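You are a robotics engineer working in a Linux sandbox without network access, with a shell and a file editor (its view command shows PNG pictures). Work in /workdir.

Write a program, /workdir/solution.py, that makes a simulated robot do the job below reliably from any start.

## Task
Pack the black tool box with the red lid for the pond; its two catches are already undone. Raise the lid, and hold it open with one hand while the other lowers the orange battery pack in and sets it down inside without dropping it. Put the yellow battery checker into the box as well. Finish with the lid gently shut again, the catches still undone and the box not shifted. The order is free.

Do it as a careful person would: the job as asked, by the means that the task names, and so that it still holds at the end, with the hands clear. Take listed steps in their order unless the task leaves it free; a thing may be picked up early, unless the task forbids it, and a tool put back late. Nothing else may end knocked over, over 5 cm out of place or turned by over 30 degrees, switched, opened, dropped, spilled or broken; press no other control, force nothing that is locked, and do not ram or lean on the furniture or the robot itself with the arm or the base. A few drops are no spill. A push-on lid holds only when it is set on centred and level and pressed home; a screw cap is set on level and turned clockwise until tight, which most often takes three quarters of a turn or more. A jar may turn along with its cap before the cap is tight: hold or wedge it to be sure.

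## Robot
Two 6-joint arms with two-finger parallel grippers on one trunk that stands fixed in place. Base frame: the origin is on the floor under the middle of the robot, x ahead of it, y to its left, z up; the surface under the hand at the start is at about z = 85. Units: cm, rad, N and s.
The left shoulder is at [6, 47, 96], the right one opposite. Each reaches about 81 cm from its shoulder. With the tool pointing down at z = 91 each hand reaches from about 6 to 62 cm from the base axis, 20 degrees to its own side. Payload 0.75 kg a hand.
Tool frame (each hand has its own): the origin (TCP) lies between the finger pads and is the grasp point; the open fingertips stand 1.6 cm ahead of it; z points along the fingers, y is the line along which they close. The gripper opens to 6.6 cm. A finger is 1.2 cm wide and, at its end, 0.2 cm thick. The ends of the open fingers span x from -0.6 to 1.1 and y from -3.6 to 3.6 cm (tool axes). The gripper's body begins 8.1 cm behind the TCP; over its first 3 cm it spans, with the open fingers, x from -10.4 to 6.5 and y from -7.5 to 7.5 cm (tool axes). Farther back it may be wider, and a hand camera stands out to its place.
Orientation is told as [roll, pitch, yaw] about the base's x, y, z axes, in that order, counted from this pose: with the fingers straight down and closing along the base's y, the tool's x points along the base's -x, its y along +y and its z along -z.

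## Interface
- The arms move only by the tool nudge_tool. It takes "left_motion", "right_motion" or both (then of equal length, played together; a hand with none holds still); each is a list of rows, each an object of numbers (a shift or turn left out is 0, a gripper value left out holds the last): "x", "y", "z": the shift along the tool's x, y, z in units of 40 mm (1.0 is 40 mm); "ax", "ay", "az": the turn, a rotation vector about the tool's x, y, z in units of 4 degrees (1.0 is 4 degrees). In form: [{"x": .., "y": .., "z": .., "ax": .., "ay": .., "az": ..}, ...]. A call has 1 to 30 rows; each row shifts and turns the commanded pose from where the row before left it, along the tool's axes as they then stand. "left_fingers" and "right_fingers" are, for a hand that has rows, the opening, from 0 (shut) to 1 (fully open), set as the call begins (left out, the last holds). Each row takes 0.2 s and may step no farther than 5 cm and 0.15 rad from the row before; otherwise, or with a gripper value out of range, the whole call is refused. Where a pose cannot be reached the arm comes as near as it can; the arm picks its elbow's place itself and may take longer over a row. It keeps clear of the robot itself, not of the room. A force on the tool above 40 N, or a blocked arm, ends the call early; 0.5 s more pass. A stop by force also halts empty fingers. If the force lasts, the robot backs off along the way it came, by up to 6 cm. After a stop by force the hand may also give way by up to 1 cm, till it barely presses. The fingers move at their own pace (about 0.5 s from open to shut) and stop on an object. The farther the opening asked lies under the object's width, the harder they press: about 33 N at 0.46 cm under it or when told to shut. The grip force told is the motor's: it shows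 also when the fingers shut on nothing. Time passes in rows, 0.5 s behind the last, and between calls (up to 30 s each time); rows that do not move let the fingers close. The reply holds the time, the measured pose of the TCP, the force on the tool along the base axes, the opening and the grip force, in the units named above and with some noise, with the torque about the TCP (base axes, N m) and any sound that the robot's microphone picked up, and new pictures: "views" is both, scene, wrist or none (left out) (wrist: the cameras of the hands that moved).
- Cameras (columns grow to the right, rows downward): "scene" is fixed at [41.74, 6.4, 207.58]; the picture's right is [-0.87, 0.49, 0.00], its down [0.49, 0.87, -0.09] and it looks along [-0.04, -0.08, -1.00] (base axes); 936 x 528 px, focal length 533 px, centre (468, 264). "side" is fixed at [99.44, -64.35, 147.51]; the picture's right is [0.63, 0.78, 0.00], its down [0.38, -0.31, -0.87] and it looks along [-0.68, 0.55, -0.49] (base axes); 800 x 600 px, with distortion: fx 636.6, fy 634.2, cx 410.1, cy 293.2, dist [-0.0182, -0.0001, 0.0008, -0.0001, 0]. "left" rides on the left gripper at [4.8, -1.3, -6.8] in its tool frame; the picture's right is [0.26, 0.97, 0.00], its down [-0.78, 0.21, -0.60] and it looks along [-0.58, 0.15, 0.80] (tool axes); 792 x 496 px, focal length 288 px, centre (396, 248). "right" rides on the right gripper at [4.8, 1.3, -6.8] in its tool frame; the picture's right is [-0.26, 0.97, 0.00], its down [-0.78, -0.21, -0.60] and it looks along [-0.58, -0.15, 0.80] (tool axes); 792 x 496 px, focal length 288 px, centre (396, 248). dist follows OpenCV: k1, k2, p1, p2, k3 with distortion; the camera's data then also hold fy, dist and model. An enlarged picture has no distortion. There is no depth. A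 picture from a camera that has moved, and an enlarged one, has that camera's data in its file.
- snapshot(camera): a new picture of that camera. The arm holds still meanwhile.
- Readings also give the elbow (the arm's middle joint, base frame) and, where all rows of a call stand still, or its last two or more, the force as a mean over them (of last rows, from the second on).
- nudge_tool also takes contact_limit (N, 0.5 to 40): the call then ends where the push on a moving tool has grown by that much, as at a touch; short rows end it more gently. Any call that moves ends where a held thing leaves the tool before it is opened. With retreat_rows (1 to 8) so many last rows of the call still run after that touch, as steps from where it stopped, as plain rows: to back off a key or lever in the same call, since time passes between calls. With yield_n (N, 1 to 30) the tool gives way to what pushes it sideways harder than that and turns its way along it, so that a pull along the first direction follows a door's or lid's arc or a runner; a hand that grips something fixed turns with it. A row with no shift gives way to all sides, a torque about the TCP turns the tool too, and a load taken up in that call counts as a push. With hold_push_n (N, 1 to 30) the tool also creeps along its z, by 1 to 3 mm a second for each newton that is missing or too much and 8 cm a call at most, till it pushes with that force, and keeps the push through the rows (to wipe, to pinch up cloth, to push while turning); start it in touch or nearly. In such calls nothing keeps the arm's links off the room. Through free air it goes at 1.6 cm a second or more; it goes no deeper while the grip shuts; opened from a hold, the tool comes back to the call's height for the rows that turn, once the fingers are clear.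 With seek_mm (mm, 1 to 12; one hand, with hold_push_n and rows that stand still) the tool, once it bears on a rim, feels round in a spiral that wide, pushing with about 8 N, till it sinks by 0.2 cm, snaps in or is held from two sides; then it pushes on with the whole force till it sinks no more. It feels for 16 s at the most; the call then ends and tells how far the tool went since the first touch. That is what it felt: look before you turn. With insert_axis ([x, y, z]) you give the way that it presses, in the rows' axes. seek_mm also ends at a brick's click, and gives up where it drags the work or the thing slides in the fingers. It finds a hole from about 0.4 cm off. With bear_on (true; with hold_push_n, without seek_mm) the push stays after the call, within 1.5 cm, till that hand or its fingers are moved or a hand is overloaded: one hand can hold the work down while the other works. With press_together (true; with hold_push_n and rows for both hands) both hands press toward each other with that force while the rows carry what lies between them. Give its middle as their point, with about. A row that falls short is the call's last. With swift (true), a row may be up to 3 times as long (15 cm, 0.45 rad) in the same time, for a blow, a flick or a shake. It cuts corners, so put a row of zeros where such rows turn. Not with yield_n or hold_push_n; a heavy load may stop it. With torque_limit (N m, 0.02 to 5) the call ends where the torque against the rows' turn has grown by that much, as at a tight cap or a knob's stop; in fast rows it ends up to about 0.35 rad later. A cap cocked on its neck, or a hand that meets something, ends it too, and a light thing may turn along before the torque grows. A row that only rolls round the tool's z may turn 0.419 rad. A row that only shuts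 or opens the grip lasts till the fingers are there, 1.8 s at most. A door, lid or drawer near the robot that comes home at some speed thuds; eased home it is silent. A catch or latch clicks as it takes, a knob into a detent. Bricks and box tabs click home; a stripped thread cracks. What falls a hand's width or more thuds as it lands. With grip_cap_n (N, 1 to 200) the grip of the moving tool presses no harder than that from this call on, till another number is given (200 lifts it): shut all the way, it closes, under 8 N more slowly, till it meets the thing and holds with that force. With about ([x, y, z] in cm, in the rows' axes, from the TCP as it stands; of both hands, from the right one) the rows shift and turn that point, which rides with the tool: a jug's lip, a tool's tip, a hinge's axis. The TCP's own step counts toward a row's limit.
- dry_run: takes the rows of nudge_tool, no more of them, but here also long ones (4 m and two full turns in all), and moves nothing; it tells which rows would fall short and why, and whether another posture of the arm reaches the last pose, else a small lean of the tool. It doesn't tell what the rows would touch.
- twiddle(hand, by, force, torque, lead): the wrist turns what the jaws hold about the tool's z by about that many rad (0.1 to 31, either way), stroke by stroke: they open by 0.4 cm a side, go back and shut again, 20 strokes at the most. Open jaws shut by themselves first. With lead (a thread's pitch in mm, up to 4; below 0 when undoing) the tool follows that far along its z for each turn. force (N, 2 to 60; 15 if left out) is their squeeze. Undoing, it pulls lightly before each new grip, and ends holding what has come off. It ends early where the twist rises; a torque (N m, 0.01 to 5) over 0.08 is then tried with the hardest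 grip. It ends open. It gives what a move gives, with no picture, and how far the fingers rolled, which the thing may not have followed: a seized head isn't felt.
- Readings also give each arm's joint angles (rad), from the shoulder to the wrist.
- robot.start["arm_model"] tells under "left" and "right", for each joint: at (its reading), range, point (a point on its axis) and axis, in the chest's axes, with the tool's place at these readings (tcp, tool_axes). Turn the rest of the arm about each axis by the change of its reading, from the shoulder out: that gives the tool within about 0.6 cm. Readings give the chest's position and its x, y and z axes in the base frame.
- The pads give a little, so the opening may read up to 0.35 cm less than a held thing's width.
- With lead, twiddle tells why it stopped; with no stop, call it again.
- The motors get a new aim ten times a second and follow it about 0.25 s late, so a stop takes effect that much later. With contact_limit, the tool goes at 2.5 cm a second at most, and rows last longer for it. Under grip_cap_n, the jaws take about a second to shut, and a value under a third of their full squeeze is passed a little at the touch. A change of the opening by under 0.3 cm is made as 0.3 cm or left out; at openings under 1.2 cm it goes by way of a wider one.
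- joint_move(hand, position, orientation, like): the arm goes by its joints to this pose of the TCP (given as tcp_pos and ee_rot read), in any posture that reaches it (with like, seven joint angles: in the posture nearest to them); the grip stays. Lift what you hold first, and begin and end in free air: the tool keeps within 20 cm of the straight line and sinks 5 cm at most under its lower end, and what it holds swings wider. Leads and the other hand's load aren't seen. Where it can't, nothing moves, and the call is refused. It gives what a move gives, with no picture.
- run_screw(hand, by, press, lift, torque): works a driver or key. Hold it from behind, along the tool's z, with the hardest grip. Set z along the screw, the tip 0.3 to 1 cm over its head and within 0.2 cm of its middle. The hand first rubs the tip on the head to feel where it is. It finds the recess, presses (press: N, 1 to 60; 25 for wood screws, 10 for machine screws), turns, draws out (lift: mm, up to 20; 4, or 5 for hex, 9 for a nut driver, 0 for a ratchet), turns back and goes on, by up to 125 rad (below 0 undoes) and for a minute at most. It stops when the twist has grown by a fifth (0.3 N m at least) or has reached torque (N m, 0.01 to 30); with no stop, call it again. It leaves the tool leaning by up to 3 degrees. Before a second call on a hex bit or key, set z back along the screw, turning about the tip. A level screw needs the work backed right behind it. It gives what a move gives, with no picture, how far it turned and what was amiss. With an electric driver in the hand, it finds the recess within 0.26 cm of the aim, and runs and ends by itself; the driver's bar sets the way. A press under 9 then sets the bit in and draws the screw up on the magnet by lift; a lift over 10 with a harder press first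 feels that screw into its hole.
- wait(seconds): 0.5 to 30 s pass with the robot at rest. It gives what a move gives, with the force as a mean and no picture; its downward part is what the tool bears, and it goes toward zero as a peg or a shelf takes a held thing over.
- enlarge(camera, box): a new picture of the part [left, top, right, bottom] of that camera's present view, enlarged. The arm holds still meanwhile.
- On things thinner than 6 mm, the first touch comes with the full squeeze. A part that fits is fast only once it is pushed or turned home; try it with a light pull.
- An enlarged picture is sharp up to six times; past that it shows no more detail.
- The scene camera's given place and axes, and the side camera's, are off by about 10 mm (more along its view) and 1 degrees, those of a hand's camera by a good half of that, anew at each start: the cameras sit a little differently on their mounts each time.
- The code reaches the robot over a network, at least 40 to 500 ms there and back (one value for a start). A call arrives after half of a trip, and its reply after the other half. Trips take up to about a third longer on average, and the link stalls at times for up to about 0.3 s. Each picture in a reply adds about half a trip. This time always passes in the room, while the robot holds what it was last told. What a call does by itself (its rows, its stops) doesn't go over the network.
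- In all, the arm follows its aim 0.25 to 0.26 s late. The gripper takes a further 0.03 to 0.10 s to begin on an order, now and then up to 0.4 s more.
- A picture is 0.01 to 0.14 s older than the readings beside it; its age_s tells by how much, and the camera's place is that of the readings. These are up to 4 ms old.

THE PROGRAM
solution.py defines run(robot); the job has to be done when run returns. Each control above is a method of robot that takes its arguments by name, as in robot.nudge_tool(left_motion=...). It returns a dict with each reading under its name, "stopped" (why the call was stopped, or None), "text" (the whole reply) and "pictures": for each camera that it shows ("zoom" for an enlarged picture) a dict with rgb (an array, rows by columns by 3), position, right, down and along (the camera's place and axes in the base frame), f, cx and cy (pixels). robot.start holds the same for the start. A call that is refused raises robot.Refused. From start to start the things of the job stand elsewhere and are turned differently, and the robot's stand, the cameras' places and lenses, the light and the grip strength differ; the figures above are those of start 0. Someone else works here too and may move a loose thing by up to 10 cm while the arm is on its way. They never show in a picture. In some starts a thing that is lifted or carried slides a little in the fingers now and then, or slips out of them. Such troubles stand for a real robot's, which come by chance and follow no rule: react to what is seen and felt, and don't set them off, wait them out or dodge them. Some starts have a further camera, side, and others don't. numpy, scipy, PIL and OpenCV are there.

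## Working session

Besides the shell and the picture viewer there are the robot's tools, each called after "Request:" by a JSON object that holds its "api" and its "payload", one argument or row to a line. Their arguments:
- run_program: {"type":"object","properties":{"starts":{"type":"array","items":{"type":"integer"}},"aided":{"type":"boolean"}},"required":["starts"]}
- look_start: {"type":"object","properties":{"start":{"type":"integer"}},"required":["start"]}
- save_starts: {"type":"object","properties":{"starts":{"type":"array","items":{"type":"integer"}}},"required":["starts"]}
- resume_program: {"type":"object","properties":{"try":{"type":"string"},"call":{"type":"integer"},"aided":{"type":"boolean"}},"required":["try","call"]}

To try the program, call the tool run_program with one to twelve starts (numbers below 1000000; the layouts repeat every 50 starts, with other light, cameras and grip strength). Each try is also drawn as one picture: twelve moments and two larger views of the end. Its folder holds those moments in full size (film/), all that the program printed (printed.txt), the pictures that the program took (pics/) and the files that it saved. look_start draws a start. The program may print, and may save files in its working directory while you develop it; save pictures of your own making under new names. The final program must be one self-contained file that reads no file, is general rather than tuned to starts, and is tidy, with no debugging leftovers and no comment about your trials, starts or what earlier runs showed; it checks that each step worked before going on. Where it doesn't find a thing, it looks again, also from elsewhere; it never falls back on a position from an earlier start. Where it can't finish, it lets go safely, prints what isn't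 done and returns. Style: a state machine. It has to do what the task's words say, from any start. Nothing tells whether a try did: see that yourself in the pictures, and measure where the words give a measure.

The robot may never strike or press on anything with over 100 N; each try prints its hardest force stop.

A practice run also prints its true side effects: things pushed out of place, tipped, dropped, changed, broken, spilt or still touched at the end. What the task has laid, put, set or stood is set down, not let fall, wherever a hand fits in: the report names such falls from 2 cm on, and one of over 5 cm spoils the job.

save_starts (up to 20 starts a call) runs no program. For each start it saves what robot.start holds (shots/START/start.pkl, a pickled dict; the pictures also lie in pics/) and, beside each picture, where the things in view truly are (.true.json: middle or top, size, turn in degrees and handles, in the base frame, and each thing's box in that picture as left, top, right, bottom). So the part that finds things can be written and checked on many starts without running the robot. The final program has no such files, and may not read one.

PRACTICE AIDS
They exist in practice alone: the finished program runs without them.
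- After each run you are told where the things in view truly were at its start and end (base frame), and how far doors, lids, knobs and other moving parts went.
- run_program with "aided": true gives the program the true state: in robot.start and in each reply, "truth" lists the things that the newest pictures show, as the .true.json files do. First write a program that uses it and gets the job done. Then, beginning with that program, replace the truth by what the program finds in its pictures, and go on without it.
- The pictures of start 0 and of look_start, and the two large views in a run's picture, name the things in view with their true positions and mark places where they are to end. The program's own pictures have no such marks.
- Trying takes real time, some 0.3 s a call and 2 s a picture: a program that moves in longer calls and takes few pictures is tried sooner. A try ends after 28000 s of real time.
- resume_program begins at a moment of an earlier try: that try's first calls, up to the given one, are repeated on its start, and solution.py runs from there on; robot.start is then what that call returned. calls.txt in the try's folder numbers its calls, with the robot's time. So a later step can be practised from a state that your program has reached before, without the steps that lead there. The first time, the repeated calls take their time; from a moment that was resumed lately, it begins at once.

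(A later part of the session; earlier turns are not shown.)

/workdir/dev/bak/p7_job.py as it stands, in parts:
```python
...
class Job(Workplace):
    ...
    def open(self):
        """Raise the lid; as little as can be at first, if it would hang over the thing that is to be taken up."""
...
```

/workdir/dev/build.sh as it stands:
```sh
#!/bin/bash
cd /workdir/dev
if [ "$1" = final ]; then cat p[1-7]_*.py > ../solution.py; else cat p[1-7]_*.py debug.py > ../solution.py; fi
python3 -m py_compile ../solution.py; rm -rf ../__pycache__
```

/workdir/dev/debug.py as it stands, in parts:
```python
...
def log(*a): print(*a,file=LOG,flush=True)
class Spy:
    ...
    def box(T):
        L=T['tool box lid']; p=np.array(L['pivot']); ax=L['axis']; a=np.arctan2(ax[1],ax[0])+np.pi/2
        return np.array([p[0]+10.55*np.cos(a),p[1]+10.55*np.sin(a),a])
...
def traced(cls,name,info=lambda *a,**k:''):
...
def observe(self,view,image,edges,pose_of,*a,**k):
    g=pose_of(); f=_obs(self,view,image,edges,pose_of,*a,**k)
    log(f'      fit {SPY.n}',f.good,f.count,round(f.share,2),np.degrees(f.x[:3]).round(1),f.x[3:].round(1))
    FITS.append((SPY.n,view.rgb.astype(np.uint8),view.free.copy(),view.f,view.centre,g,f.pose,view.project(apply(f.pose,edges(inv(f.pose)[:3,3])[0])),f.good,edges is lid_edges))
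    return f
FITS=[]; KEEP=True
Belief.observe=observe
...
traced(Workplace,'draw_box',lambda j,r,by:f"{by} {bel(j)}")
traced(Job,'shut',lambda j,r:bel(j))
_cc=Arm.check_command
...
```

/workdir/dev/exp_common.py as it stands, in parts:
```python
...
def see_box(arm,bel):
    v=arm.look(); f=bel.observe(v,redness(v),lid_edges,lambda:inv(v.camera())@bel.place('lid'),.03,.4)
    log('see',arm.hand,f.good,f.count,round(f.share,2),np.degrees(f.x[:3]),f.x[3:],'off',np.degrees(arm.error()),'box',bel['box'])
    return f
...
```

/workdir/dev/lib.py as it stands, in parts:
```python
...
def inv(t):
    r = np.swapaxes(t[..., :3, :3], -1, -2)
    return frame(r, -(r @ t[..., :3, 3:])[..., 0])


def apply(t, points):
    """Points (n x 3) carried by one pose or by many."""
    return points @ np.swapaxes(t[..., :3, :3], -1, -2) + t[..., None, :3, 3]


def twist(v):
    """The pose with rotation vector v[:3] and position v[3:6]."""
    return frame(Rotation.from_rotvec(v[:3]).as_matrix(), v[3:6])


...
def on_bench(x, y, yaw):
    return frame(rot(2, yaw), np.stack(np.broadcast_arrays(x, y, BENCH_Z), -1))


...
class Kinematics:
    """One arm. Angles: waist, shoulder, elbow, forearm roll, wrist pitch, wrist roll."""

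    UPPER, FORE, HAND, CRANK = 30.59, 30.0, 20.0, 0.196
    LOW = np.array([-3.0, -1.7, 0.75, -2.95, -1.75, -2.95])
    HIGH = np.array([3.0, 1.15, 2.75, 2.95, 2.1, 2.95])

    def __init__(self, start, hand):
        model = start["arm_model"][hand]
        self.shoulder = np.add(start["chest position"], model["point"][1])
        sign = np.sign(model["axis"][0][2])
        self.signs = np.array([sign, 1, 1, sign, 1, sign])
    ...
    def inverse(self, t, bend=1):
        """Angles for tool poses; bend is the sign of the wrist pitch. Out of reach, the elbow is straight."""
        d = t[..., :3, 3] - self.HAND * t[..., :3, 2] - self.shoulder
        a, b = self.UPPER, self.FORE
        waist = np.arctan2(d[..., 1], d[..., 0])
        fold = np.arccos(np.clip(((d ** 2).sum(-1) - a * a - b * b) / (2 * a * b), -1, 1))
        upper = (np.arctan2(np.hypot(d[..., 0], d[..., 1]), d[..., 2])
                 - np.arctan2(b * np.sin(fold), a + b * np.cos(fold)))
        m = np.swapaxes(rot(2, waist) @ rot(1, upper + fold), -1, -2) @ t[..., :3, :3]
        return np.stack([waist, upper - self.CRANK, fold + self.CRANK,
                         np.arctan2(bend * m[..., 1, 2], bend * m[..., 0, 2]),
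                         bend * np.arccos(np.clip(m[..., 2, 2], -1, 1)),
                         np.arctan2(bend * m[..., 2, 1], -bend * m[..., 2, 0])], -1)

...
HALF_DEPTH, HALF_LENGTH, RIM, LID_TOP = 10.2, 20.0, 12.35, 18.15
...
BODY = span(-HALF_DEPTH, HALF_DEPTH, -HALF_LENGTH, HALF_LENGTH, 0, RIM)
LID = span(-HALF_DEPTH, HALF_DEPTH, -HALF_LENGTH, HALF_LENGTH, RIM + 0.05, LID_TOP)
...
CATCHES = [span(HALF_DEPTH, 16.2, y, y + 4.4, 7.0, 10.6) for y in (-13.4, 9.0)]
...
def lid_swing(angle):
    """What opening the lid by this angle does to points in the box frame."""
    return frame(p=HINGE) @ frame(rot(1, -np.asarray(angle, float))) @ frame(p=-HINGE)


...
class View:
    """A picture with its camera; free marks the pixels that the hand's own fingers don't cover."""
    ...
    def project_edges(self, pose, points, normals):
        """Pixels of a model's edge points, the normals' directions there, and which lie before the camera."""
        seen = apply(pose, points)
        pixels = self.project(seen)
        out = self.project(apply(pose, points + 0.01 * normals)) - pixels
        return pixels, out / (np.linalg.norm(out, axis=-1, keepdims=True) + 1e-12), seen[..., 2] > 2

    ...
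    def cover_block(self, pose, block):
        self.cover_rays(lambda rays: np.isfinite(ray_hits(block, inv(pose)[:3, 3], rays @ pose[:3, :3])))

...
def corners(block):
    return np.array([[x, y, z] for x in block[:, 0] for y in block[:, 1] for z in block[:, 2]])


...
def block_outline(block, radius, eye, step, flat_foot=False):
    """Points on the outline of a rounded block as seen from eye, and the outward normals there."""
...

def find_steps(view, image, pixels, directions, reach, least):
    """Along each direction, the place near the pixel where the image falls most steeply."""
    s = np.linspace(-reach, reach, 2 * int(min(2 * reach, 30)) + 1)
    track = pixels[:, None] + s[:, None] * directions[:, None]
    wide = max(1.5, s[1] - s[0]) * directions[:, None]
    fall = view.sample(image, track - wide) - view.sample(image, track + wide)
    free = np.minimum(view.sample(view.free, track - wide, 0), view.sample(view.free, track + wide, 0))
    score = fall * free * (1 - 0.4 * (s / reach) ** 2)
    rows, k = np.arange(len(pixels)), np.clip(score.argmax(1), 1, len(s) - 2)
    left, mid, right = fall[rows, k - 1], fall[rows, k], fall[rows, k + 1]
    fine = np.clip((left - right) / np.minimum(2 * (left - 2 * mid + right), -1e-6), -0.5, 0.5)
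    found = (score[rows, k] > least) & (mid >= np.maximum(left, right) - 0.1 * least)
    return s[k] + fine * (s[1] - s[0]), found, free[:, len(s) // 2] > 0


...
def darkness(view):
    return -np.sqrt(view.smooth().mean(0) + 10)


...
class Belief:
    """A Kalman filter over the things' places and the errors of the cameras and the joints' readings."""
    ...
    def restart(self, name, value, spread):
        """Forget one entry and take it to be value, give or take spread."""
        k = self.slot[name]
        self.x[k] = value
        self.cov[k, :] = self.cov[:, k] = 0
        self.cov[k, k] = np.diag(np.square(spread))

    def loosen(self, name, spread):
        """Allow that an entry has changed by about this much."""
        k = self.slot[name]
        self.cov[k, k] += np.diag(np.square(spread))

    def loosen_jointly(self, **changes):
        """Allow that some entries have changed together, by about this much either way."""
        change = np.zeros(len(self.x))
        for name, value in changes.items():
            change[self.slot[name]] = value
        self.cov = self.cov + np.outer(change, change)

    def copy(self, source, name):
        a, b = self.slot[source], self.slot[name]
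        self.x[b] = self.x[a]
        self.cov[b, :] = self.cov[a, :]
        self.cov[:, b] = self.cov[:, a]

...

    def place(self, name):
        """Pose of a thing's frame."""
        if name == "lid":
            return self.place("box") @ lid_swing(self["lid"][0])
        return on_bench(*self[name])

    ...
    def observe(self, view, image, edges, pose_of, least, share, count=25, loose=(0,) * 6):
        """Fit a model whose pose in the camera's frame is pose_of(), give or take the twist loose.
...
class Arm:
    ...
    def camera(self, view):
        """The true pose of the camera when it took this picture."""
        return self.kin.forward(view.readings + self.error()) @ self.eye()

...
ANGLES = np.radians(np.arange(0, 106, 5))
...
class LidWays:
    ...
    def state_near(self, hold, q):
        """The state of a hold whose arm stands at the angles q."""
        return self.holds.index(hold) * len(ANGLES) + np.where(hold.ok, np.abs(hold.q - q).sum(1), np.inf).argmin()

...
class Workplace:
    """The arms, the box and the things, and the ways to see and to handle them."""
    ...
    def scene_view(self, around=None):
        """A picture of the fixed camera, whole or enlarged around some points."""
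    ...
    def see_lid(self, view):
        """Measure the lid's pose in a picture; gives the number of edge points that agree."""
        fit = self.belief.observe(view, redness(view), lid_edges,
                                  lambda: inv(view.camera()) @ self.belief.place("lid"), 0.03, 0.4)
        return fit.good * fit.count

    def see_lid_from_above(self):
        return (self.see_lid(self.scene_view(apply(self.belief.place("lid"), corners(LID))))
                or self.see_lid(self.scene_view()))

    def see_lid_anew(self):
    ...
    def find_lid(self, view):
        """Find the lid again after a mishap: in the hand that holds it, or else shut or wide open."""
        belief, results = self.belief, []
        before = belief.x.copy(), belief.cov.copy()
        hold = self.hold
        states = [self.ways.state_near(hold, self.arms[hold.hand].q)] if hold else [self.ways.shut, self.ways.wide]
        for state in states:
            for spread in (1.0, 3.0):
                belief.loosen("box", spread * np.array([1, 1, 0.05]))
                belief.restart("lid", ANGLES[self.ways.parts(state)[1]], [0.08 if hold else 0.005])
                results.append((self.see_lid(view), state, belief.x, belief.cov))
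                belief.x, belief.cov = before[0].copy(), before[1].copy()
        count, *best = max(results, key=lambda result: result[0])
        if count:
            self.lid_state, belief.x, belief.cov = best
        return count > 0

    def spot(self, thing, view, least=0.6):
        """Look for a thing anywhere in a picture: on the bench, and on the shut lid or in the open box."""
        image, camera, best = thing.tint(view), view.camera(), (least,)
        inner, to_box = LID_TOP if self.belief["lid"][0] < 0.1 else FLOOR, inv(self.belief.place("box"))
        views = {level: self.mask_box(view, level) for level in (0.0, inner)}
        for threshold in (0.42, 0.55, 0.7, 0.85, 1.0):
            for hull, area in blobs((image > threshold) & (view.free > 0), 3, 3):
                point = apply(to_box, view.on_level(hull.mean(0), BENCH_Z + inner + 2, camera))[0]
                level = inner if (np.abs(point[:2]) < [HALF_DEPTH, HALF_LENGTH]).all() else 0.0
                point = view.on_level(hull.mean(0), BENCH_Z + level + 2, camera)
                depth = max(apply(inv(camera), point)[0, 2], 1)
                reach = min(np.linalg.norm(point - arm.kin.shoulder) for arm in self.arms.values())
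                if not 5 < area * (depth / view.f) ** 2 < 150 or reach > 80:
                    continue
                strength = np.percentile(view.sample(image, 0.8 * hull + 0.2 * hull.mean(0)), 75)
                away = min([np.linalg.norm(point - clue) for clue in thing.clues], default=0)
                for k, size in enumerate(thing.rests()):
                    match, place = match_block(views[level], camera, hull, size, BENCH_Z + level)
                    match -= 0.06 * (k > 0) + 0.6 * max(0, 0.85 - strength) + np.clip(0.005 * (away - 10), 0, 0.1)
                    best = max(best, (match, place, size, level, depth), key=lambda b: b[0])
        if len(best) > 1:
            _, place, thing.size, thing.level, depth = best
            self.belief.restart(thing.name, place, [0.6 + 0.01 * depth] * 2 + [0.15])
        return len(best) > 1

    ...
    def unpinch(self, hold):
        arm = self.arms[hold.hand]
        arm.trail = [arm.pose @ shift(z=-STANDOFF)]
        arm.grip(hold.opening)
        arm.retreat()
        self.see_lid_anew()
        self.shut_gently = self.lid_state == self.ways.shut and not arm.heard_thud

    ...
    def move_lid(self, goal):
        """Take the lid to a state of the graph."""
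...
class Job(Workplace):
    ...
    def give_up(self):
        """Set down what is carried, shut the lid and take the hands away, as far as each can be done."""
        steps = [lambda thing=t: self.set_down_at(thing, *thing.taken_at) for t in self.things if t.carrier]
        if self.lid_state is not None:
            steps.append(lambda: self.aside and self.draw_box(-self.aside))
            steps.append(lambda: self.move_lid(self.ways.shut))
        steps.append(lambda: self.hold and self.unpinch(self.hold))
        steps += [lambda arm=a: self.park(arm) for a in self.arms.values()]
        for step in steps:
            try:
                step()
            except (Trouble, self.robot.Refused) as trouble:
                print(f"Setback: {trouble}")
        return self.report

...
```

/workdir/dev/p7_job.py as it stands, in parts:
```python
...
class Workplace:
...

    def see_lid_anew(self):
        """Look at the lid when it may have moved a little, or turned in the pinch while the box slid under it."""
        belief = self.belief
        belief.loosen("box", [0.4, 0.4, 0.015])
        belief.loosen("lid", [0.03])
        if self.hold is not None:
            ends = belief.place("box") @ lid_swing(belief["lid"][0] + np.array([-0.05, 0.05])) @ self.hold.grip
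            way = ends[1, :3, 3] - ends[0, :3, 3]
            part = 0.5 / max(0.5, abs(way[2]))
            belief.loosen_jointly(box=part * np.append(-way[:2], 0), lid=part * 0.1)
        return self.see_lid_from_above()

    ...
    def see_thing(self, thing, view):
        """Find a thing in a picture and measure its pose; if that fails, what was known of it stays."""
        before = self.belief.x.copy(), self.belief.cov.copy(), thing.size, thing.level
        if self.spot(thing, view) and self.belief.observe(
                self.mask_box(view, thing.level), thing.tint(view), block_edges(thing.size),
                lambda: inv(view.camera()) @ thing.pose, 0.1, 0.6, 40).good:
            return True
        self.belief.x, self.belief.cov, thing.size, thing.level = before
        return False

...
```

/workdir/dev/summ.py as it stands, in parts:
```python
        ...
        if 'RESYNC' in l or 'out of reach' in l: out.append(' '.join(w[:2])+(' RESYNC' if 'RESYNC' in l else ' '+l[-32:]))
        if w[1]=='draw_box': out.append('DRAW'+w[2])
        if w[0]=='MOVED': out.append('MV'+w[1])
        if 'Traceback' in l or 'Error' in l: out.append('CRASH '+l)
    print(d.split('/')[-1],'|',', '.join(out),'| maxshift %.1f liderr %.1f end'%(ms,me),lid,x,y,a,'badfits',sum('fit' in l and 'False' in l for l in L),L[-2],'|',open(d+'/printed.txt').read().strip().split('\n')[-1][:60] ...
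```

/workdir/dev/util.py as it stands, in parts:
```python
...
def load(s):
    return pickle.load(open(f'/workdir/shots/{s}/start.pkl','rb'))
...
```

```bash
cd /workdir/dev && cat > an22.py <<'E'
from lib import *
import pickle,sys
np.set_printoptions(suppress=True,precision=2,linewidth=190)
O=pickle.load(open('tops.pkl','rb'))
def view_of(o):
    v=View(dict(rgb=cv2.imdecode(o['jpg'],1),f=o['f'],cx=o['c'][0]+.5,cy=o['c'][1]+.5,right=o['cam'][:3,0],down=o['cam'][:3,1],along=o['cam'][:3,2],position=o['cam'][:3,3]))
    v.free=cv2.imdecode(o['free'],0); v.camera=lambda: v.pose; return v
def body_edges(eye,R=float(sys.argv[1]) if len(sys.argv)>1 else .3):
    p,n=block_outline(BODY,R,eye,0.8)
    keep=(p[:,0]>-6)&~((p[:,0]>9)&(np.abs(np.abs(p[:,1])-11.2)<2.8))
    return p[keep],n[keep]
if __name__=='__main__':
  res={}; ims=[]
  for o in O[::2]:
    v=view_of(o); box=on_bench(*(o['st']+o['bel'][:3]))
    v.cover_block(inv(v.pose)@box@lid_swing(o['bel'][3]),LID+[[-1],[1]])
    pose=inv(v.pose)@box; p,n=body_edges(inv(pose)[:3,3]); px,out,ah=v.project_edges(pose,p,n)
    off,found,free=find_steps(v,darkness(v),px,out,14,1.0)
    cm=off*apply(pose,p)[:,2]/v.f
    for name,sel in dict(front_top=(p[:,0]>9.8)&(p[:,2]>12),front_foot=(p[:,0]>9.8)&(p[:,2]<.4),end_top=(abs(p[:,1])>19.6)&(p[:,2]>12),end_foot=(abs(p[:,1])>19.6)&(p[:,2]<.4),upright=(p[:,2]>.4)&(p[:,2]<12)).items():
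        if (sel&free).sum()>5 and (sel&found&free).any(): res.setdefault(name,[]).append((np.median(cm[sel&found&free]),(sel&found&free).sum()/(sel&free).sum()))
    if len(ims)<9 and np.random.default_rng(o['n']).random()<.12:
        im=v.rgb[...,::-1].astype(np.uint8).copy(); im[v.free==0,0]=140
        for u in px[free]: cv2.circle(im,(int(u[0]),int(u[1])),2,(0,255,0),-1)
        ims.append(cv2.resize(im,(520,293)))
  for k,r in res.items(): r=np.array(r); print(k,len(r),np.percentile(r[:,0],[5,25,50,75,95]),np.percentile(r[:,1],[5,50]))
  cv2.imwrite('a.jpg',np.vstack([np.hstack(ims[i:i+3]) for i in range(0,len(ims)//3*3,3)]))
E
python3 an22.py
```

```text
front_top 28 [-0.33 -0.24 -0.19 -0.07 -0.01] [0.91 1.  ]
end_top 110 [-0.32 -0.21 -0.15 -0.1   0.07] [0.93 1.  ]
upright 33 [-0.44 -0.34 -0.27 -0.07  0.03] [0.97 1.  ]
front_foot 20 [-0.67 -0.53 -0.39  0.04  0.24] [0.32 0.71]
```

View /workdir/dev/a.jpg

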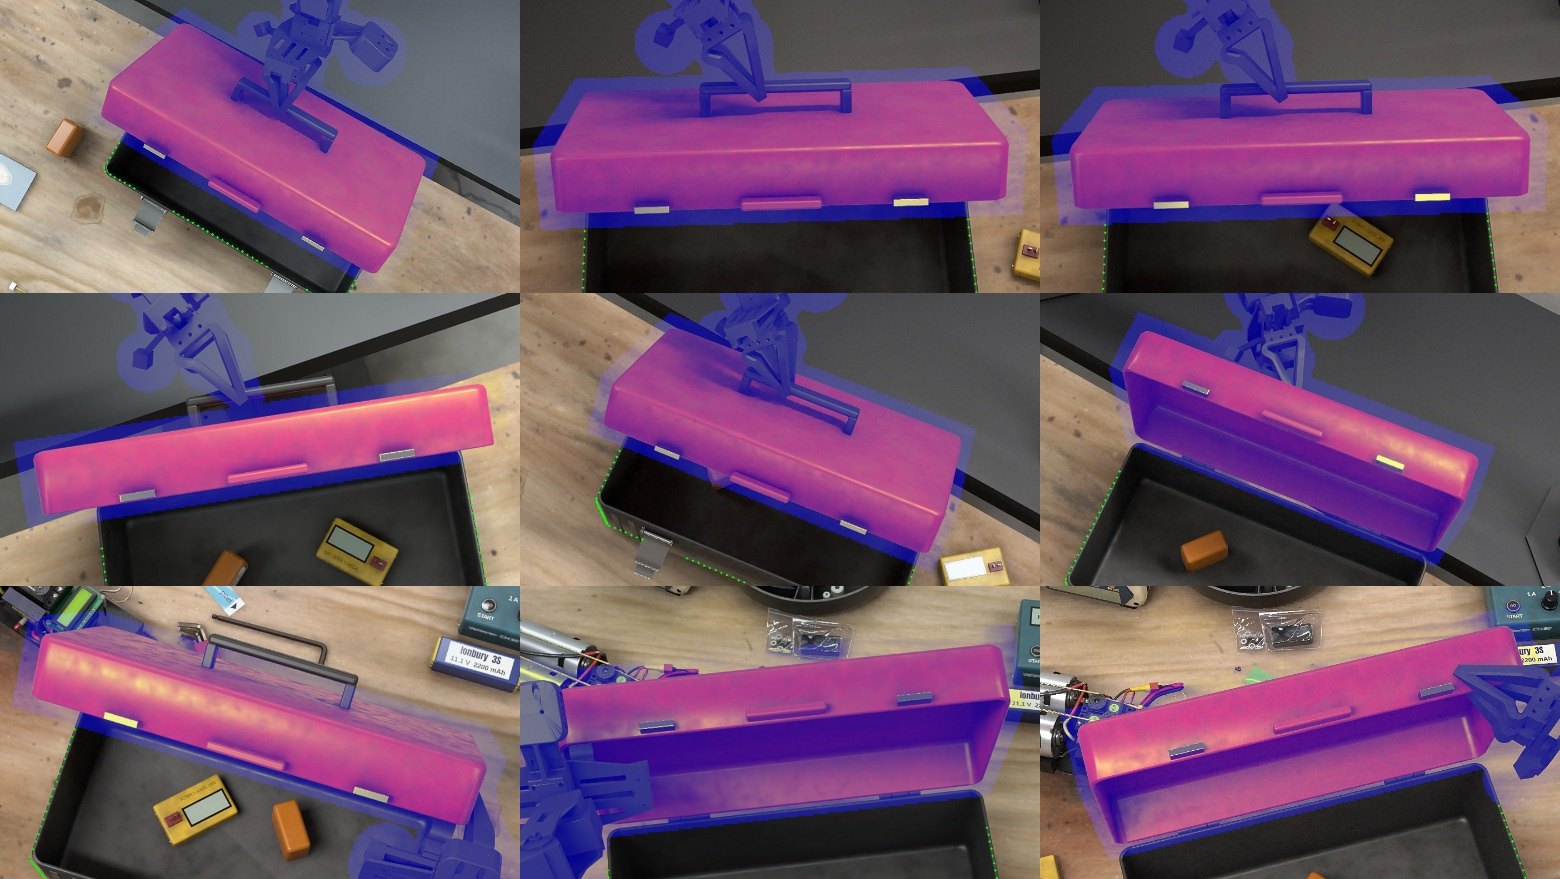

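```bash
cd /workdir/dev && cat > ../solution.py <<'E'
import numpy as np
def run(robot):
    r=robot.wait(seconds=1)
    print(r['text'][:1200])
    r=robot.snapshot(camera='scene')
    for t in r['truth']:
        if t['name'] in('tool box','tool box lid'): print({k:v for k,v in t.items() if k not in('handles','box')})
    robot.snapshot(camera='right')
    try: robot.snapshot(camera='side')
    except Exception as e: print(e)
E
```

```text
(no output)
```

Request:
{"api": "resume_program", "payload": {
  "try": "023_start408",
  "call": 192,
  "aided": true
}}

```text
start 408: the program ran to its end; ended at 421 s after 4 calls; force stops 2, the hardest at 40 N; side effects: tool box lid is still touched; picture: runs/025_start408/film.png
truly, at the start (base frame, cm): tool box lid middle [38.0, 8.4, 101.7], turned to -0.0 degrees (shut 0.0, open 105.0); radio battery pack middle [35.0, -26.3, 87.5], turned 66.0 degrees; tool box middle [38.2, 8.5, 91.1], turned 98.0 degrees; battery checker middle [30.4, 35.9, 86.5], turned 132.0 degrees; vice jaw middle [23.0, -67.0, 92.0], slid to 0.0 (shut 0.0, open 8.0); vice screw bar middle [15.5, -67.0, 89.6], turned to 0.0 degrees (shut 0.0, open 200.0); hull end cap middle [53.5, 55.0, 85.8], turned -90.0 degrees; right tool box catch middle [49.0, 21.2, 93.7], turned to 100.0 degrees (shut 0.0, open 100.0); brass nut middle [55.2, -54.6, 86.6], turned 2.0 degrees; deck hatch plate middle [55.0, -41.0, 85.3], turned -90.0 degrees; rudder push rod middle [64.6, 43.4, 95.9], slid to -0.0 (shut 0.0, open 0.7); steel parts dish middle [55.0, -58.0, 87.1], turned -90.0 degrees; brass nut middle [57.2, -55.0, 86.6], turned -90.0 degrees; rudder servo wheel middle [60.8, 29.3, 95.4], turned to 0.0 degrees (shut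 0.0, open 45.0); tray power lead middle [56.2, 25.5, 92.1], turned to 0.0 degrees (shut 0.0, open -25.0); brass nut middle [58.4, -56.8, 86.6], turned -67.0 degrees
truly, at the end (base frame, cm): tool box lid middle [26.1, 5.6, 109.0], turned to 68.0 degrees (shut 0.0, open 105.0); radio battery pack middle [33.5, 0.8, 87.9], turned 141.0 degrees; tool box middle [36.9, 6.8, 91.1], turned 96.0 degrees; battery checker middle [36.8, 14.3, 86.9], turned 43.0 degrees; left tool box catch middle [50.5, -2.9, 93.7], turned to 100.0 degrees (shut 0.0, open 100.0); right tool box catch middle [47.9, 19.3, 93.7], turned to 100.0 degrees (shut 0.0, open 100.0); hull end cap middle [53.5, 55.0, 85.8], turned -90.0 degrees; rudder push rod middle [64.6, 43.4, 95.9], slid to -0.0 (shut 0.0, open 0.7); rudder servo wheel middle [60.8, 29.3, 95.4], turned to 0.0 degrees (shut 0.0, open 45.0); tray power lead middle [56.2, 25.5, 92.1], turned to 0.0 degrees (shut 0.0, open -25.0); port drive shaft middle [65.2, 49.6, 92.8], turned to -0.0 degrees (shut 0.0, open 360.0); plane servo wheel middle [63.2, 30.7, 95.3], turned to -0.0 degrees (shut 0.0, open 45.0); plane push rod middle [67.8, 43.3, 95.8], slid to -0.0 (shut 0.0, open 0.7); submarine drive tray middle [64.3, 36.2, 91.2], turned -90.0 degrees
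truly, parts that move: tool box lid turns from 0 (shut) to 105 (open) degrees: -0 at the start, -0 to 100.7 on the way, 68 at the end; vice jaw slides from 0 (shut) to 80 (open) mm: 0 at the start, 0 to 0 on the way, 0 at the end; vice screw bar turns from 0 (shut) to 200 (open) degrees: 0 at the start, 0 to 0 on the way, 0 at the end; right tool box catch turns from 0 (shut) to 100 (open) degrees: 100 at the start, 100 to 100 on the way, 100 at the end; rudder push rod slides from 0 (shut) to 7 (open) mm: -0 at the start, -0 to -0 on the way, -0 at the end; rudder servo wheel turns from 0 (shut) to 45 (open) degrees: 0 at the start, 0 to 0 on the way, 0 at the end; tray power lead turns from 0 (shut) to -25 (open) degrees: 0 at the start, 0 to 0 on the way, 0 at the end; plane servo wheel turns from 0 (shut) to 45 (open) degrees: -0 at the start, -0 to -0 on the way, -0 at the end
time_s: 418.3
left_tcp_pos: [29.99, 47.06, 116.11]
left_ee_rot: [0.002, -0.01, 0.009]
left_wrist_force: [-0.4, -0.4, -1.5]
left_mean force: [-0.61, -0.9, -1.29]
left_wrist_torque: [0.08, -0.13, 0.04]
left_width: 6.6
left_grasp_force: 0.1
left_joint angles: [-0.002, -0.346, 0.0, 1.581, -0.002, 1.895, 0.007]
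left_elbow: [1.38, 47.0, 126.19]
right_tcp_pos: [34.8, -6.48, 118.37]
right_ee_rot: [2.075, 0.1, 1.428]
right_wrist_force: [12.9, 9.5, 2.0]
right_mean force: [13.91, 11.04, 3.1]
right_wrist_torque: [0.1, 0.0, -0.17]
right_width: 0.44
right_grasp_force: 33.4
right_joint angles: [0.679, 1.091, 0.0, 0.34, 2.26, 2.082, 0.625]
right_elbow: [28.9, -28.6, 104.6]
chest position: [-0.01, -0.0, 96.01]
chest axes: [[1.0, 0.0, -0.0001], [0.0, 1.0, 0.0], [0.0001, 0.0, 1.0]]
stops so far: 2, the hardest at 40 N
{'name': 'tool box lid', 'centre': [26.1, 5.6, 109.0], 'moves': 'turns', 'axis': [0.11, -0.99, 0.0], 'pivot': [26.0, 5.6, 97.4], 'now': 68.0, 'shut_open': [0.0, 105.0]}
{'name': 'tool box', 'centre': [36.9, 6.8, 91.1], 'size': [40.0, 21.6, 12.3], 'yaw': 96.0, 'tilt': 0, 'foot_top_z': [85.0, 97.3]}
```

```bash
cd /workdir/dev && python3 - <<'E'
import glob,pickle,numpy as np
m=[]
for d in sorted(glob.glob('../runs/0[12]*/data.pkl')):
    if int(d[8:11])<16: continue
    D=pickle.load(open(d,'rb')); Q=np.array([x[4] for x in D]); m.append((Q[:,2].min().round(2),np.abs(Q[:,4]).min().round(2),Q[:,4].max().round(2),d[8:-9]))
print(sorted(m)[:10]); print(sorted(m,key=lambda x:x[1])[:5])
E
python3 - <<'E'
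def sub(f,a,b):
    s=open(f).read(); assert s.count(a)==1,(f,a,s.count(a)); open(f,'w').write(s.replace(a,b))
import os; os.chdir('/workdir/dev')
sub('p1_geom.py','''Out of reach, the elbow is straight."""''','''Out of reach, the elbow stays a little bent."""''')
sub('p1_geom.py','''"""Angles for tool poses; bend is the sign of the wrist pitch.''','''"""Angles for tool poses; bend is the wrist pitch's sign.''')
sub('p1_geom.py',"/ (2 * a * b), -1, 1))","/ (2 * a * b), -1, np.cos(self.LEAST_FOLD)))")
sub('p1_geom.py',"UPPER, FORE, HAND, CRANK = 30.59, 30.0, 20.0, 0.196","UPPER, FORE, HAND, CRANK, LEAST_FOLD = 30.59, 30.0, 20.0, 0.196, 0.36")
sub('p3_vision.py','''def find_steps(''','''def body_edges(eye):
    """The outline of the box's black body as seen from eye (box frame), without the hinge's side and the catches."""
    points, normals = block_outline(BODY + [[0.15, 0.15, 0], [-0.15, -0.15, 0]], 0.3, eye, 0.8)
    at_catch = (points[:, 0] > HALF_DEPTH - 1) & (np.abs(np.abs(points[:, 1]) - CATCHES[1][:, 1].mean()) < 2.8)
    plain = (points[:, 0] > 4 - HALF_DEPTH) & ~at_catch
    return points[plain], normals[plain]


def find_steps(''')
sub('p7_job.py','''    def see_lid_from_above(self):
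        return (self.see_lid(self.scene_view(apply(self.belief.place("lid"), corners(LID))))
                or self.see_lid(self.scene_view()))
''','''    def see_box(self, view):
        """As see_lid, but first measure the body if the lid is raised: from above, an upright lid alone
        doesn't tell whether it has turned or the box has slid."""
        if self.belief["lid"][0] > 0.6:
            bare = copy.copy(view)
            bare.cover_block(inv(view.camera()) @ self.belief.place("lid"), LID + [[-1], [1]])
            self.belief.observe(bare, darkness(view), body_edges,
                                lambda: inv(view.camera()) @ self.belief.place("box"), 1.0, 0.6,
                                loose=[0, 0, 0.003, 0.12, 0.12, 0])
        return self.see_lid(view)

    def see_box_from_above(self):
        parts = [apply(self.belief.place(name), corners(block)) for name, block in (("lid", LID), ("box", BODY))]
        return self.see_box(self.scene_view(np.vstack(parts))) or self.see_box(self.scene_view())
''')
s=open('p7_job.py').read().replace('see_lid_from_above','see_box_from_above'); open('p7_job.py','w').write(s)
sub('p7_job.py','results.append((self.see_lid(view), state','results.append((self.see_box(view), state')
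sub('p7_job.py','''        steps.append(lambda: self.hold and self.unpinch(self.hold))
''','''            steps.append(lambda: self.hold and self.move_lid(self.ways.wide))
        steps.append(lambda: self.hold and self.unpinch(self.hold))
''')
sub('p7_job.py','"""Set down what is carried, shut the lid and take the hands away, as far as each can be done."""','"""Set down what is carried, shut the lid or else lay it wide open, and take the hands away."""')
E
cat p[1-7]_*.py > lib.py; cat > an23.py <<'E'
# the failed try's whole-scene and zoom pictures, tracked from wrong guesses
from lib import *
import json,types
from PIL import Image
np.set_printoptions(suppress=True,precision=2,linewidth=190)
D='../runs/023_start408/pics/'
def pic(n):
    j=json.load(open(D+n+'.json')); j['rgb']=np.array(Image.open(D+n+'.png').convert('RGB')); return j
w=Workplace.__new__(Workplace); b=w.belief=Belief()
def view(n):
    v=View(pic(n)); v.camera=lambda: v.pose@twist(b['scene']); return v
b.restart('box',[38.2,8.5,np.radians(8)],[.05,.05,.006]); w.see_lid(view('002_zoom'))
x,c=b.x.copy(),b.cov.copy()
for n,a in (('172_zoom',100),('185_scene',80),('190_scene',80),('203_scene',85),('210_scene',85),('215_scene',80),('222_scene',75),('240_scene',75)):
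  for f in (w.see_lid,w.see_box):
    b.x,b.cov=x.copy(),c.copy(); b.restart('lid',np.radians(a),[.03]); b.loosen('box',[.4,.4,.015]); b.loosen_jointly(box=[2,.3,0],lid=.1)
    if n[0]=='2': b.loosen('box',[3,3,.15]); b.loosen('lid',[.08])
    print(n,f.__name__,f(view(n)),b['box'][:2],np.degrees([b['box'][2],b['lid'][0]]))
E
python3 an23.py
```

```text
[(np.float64(0.58), np.float64(0.65), np.float64(1.91), '018_start13'), (np.float64(0.63), np.float64(0.62), np.float64(1.96), '016_start27'), (np.float64(0.64), np.float64(0.42), np.float64(1.9), '024_start58'), (np.float64(0.66), np.float64(0.41), np.float64(1.91), '021_start63'), (np.float64(0.68), np.float64(0.51), np.float64(1.94), '021_start13'), (np.float64(0.72), np.float64(0.43), np.float64(2.15), '017_start21'), (np.float64(0.73), np.float64(0.29), np.float64(1.91), '016_start34'), (np.float64(0.73), np.float64(0.53), np.float64(1.91), '018_start38'), (np.float64(0.74), np.float64(0.3), np.float64(1.9), '017_start34'), (np.float64(0.75), np.float64(0.4), np.float64(1.9), '016_start8')]
[(np.float64(0.73), np.float64(0.29), np.float64(1.91), '016_start34'), (np.float64(0.74), np.float64(0.3), np.float64(1.9), '017_start34'), (np.float64(0.93), np.float64(0.32), np.float64(2.03), '017_start16'), (np.float64(0.92), np.float64(0.37), np.float64(1.9), '018_start35'), (np.float64(0.95), np.float64(0.37), np.float64(1.9), '021_start6')]
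172_zoom see_lid 38 [38.82  8.41] [  7.88 100.82]
172_zoom see_box 37 [37.98  8.33] [ 7.73 98.89]
185_scene see_lid 0 [38.2  8.5] [ 7.85 80.  ]
185_scene see_box 0 [38.2  8.5] [ 7.85 80.  ]
190_scene see_lid 0 [38.2  8.5] [ 7.85 80.  ]
190_scene see_box 0 [38.2  8.5] [ 7.85 80.  ]
203_scene see_lid 160 [36.35  2.91] [-7.31 86.06]
203_scene see_box 164 [36.33  2.84] [-7.31 86.06]
210_scene see_lid 170 [40.06  7.83] [ 1.33 89.74]
210_scene see_box 174 [40.04  7.8 ] [ 1.42 89.73]
215_scene see_lid 174 [38.32  7.07] [ 0.48 86.61]
215_scene see_box 175 [38.32  6.99] [ 0.6  86.68]
222_scene see_lid 244 [36.84  6.9 ] [ 6.71 67.61]
222_scene see_box 245 [36.87  6.91] [ 6.73 67.71]
240_scene see_lid 243 [37.43  6.74] [ 9.59 66.58]
240_scene see_box 247 [37.48  6.75] [ 9.64 66.77]
```

```bash
cd /workdir/dev && python3 - <<'E'
def sub(f,a,b):
    s=open(f).read(); assert s.count(a)==1,(f,a,s.count(a)); open(f,'w').write(s.replace(a,b))
s=open('p7_job.py').read()
i,j=s.index('    def see_box(self, view):'),s.index('    def see_box_from_above')
s=s[:i]+'''    def see_body(self, view):
        """Likewise the body's pose, if the lid is raised: from above, an upright lid alone
        doesn't tell whether it has turned or the box has slid."""
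        if self.belief["lid"][0] < 0.6:
            return 0
        view = copy.copy(view)
        view.cover_block(inv(view.camera()) @ self.belief.place("lid"), LID + [[-1], [1]])
        fit = self.belief.observe(view, darkness(view), body_edges,
                                  lambda: inv(view.camera()) @ self.belief.place("box"), 1.0, 0.6,
                                  loose=[0, 0, 0.003, 0.12, 0.12, 0])
        return fit.good * fit.count

    def see_box(self, view):
        """Measure body and lid where they are thought to be, or farther off if they fit clearly better there."""
        def near(doubt):
            self.belief.loosen("box", doubt * np.array([1, 1, 0.04]))
            self.belief.loosen("lid", [0.04 * doubt if self.hold else 0])
            body, lid = self.see_body(view), self.see_lid(view)
            return lid and (body + lid) * (1 - 0.06 * doubt)
        return self.belief.best_of(near, (0, 2.5))[0]

'''+s[j:]
i,j=s.index('        belief, results = self.belief, []\n'),s.index('    def spot(')
s=s[:i]+'''        def found_in(state):
            self.belief.loosen("box", [1.5, 1.5, 0.07])
            self.belief.restart("lid", ANGLES[self.ways.parts(state)[1]], [0.08 if hold else 0.005])
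            return self.see_box(view)

        hold = self.hold
        states = [self.ways.state_near(hold, self.arms[hold.hand].q)] if hold else [self.ways.shut, self.ways.wide]
        count, state = self.belief.best_of(found_in, states)
        if count:
            self.lid_state = state
        return count > 0

'''+s[j:]
open('p7_job.py','w').write(s)
sub('p4_belief.py','''    def place(self, name):''','''    def best_of(self, attempt, choices):
        """Make an attempt with each choice, and keep only what the one with the highest result above 0 has learnt.
        Gives that result and choice."""
        x, cov = self.x, self.cov
        best = 0, None, x, cov
        for choice in choices:
            self.x, self.cov = x.copy(), cov.copy()
            result = attempt(choice)
            if result > best[0]:
                best = result, choice, self.x, self.cov
        self.x, self.cov = best[2:]
        return best[:2]

    def place(self, name):''')
E
cat p[1-7]_*.py > lib.py; sed -i "s/^w=Workplace.__new__(Workplace);/Workplace.hold=True; w=Workplace.__new__(Workplace);/; s/(('172_zoom',100),('185_scene',80),('190_scene',80),/(('172_zoom',100),('177_zoom',100),('180_zoom',100),('184_zoom',100),('185_scene',100),('190_scene',100),/" an23.py; python3 an23.py; python3 - <<'E'
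import glob,collections
C=collections.Counter()
for d in sorted(glob.glob('/workdir/runs/0[12]*/log.txt')):
    if int(d[14:17])<16: continue
    L=[l for l in open(d).read().split('\n') if not l.startswith(('   TEXT','   PARK','   HEARD','   MOVED'))]
    for k,l in enumerate(L):
        w=l.split()
        if len(w)>2 and w[1]=='pinch' and 'RAISES' not in l:
            f=[x.split() for x in L[k-2:k]]
            C[w[2][2:],f[0][2],f[1][2]]+=1
            if f[0][2]==f[1][2]=='False': print(d[14:-8],l[:30],f[0][3:5],f[1][3:5])
print(sorted(C.items()))
E
```

```text
172_zoom see_lid 38 [38.82  8.41] [  7.88 100.82]
172_zoom see_box 93.0 [37.98  8.33] [ 7.73 98.89]
177_zoom see_lid 80 [38.88  8.55] [  5.1  104.24]
177_zoom see_box 80.0 [38.88  8.55] [  5.1  104.24]
180_zoom see_lid 45 [39.22  8.62] [  5.67 100.44]
180_zoom see_box 45.0 [39.22  8.62] [  5.67 100.44]
184_zoom see_lid 0 [38.2  8.5] [  7.85 100.  ]
184_zoom see_box 62.9 [38.71  6.13] [  5.06 108.06]
185_scene see_lid 95 [38.47  8.52] [ 5.56 99.82]
185_scene see_box 196.35 [33.82  5.79] [ 5.12 86.35]
190_scene see_lid 91 [38.3   8.49] [ 5.54 99.7 ]
190_scene see_box 196.35 [33.89  5.72] [ 5.11 86.96]
203_scene see_lid 160 [36.35  2.91] [-7.31 86.06]
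203_scene see_box 210.0 [36.33  2.84] [-7.31 86.06]
210_scene see_lid 170 [40.06  7.83] [ 1.33 89.74]
210_scene see_box 222.0 [40.04  7.8 ] [ 1.42 89.73]
215_scene see_lid 174 [38.32  7.07] [ 0.48 86.61]
215_scene see_box 218.0 [38.32  6.99] [ 0.6  86.68]
222_scene see_lid 244 [36.84  6.9 ] [ 6.71 67.61]
222_scene see_box 279.0 [36.87  6.91] [ 6.73 67.71]
240_scene see_lid 243 [37.43  6.74] [ 9.59 66.58]
240_scene see_box 280.0 [37.48  6.75] [ 9.64 66.77]
016_start9 #210 pinch r+lip w 0.77 err [- ['34', '0.31'] ['44', '0.29']
017_start16 #35 pinch l+lip w 0.78 err [-0 ['49', '0.36'] ['54', '0.31']
017_start24 #41 pinch l+lip w 0.76 err [0. ['44', '0.34'] ['63', '0.39']
018_start30 #39 pinch r+lip w 0.77 err [-0 ['46', '0.36'] ['59', '0.39']
018_start36 #39 pinch r+lip w 0.78 err [0. ['43', '0.34'] ['55', '0.34']
018_start36 #58 pinch l+side w 0.37 err [0 ['24', '0.75'] ['23', '0.68']
021_start38 #38 pinch r+lip w 0.77 err [ 0 ['47', '0.36'] ['46', '0.28']
021_start6 #38 pinch r+lip w 0.78 err [-0 ['53', '0.4'] ['44', '0.26']
021_start6 #56 pinch l+side w 0.38 err [0 ['17', '0.5'] ['14', '0.39']
[(('bar', 'True', 'True'), 41), (('front', 'True', 'False'), 1), (('front', 'True', 'True'), 8), (('lip', 'False', 'False'), 7), (('lip', 'False', 'True'), 5), (('lip', 'True', 'False'), 1), (('lip', 'True', 'True'), 37), (('side', 'False', 'False'), 2), (('side', 'False', 'True'), 1), (('side', 'True', 'False'), 2), (('side', 'True', 'True'), 37)]
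```

```bash
cd /workdir/dev && python3 - <<'E'
s=open('p7_job.py').read()
i,j=s.index('    def see_box_from_above'),s.index('    def see_lid_anew')
s=s[:i]+'''    def see_box_from_above(self):
        """Find body and lid in the fixed camera's whole picture, then measure them finely in an enlarged one."""
        rough = self.see_box(self.scene_view())
        parts = [apply(self.belief.place(name), corners(block)) for name, block in (("lid", LID), ("box", BODY))]
        view = self.scene_view(np.vstack(parts))
        self.see_body(view)
        return rough + self.see_lid(view)

'''+s[j:]
a='''        before = self.belief.x.copy(), self.belief.cov.copy(), thing.size, thing.level
'''
assert a in s
open('p7_job.py','w').write(s)
d=open('debug.py').read()
d=d.replace("log(f'      fit {SPY.n}',f.good,f.count,round(f.share,2),np.degrees(f.x[:3]).round(1),f.x[3:].round(1))","log(f'      fit {SPY.n}',f.good,f.count,round(f.share,2),np.degrees(f.x[:3]).round(1),f.x[3:].round(1),'BODY' if edges is body_edges else '')")
d=d.replace("KEEP=True","KEEP=False").replace("    FITS.append(","    if not f.good or SPY.n%3==0: FITS.append(")
d=d.replace("traced(Job,'shut'","traced(Belief,'best_of',lambda b,r,*a:f'WIDE {r}' if r[1]==2.5 else None)\ntraced(Job,'shut'")
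open('debug.py','w').write(d)
s=open('summ.py').read()
s=s.replace("        if w[1]=='draw_box'","        if w[1]=='best_of': out.append('W'+w[0])\n        if w[1]=='draw_box'").replace("sum('fit' in l and 'False' in l for l in L)","sum('fit' in l and 'False' in l and 'BODY' not in l for l in L),'body',sum('True' in l and 'BODY' in l for l in L),'/',sum('BODY' in l for l in L)")
open('summ.py','w').write(s)
E
./build.sh; rm -f ../runs/0[01]*/fits.pkl; df -h /workdir | tail -1
```

```text
/dev/vda        252G  6.8G   75G   9% /
```

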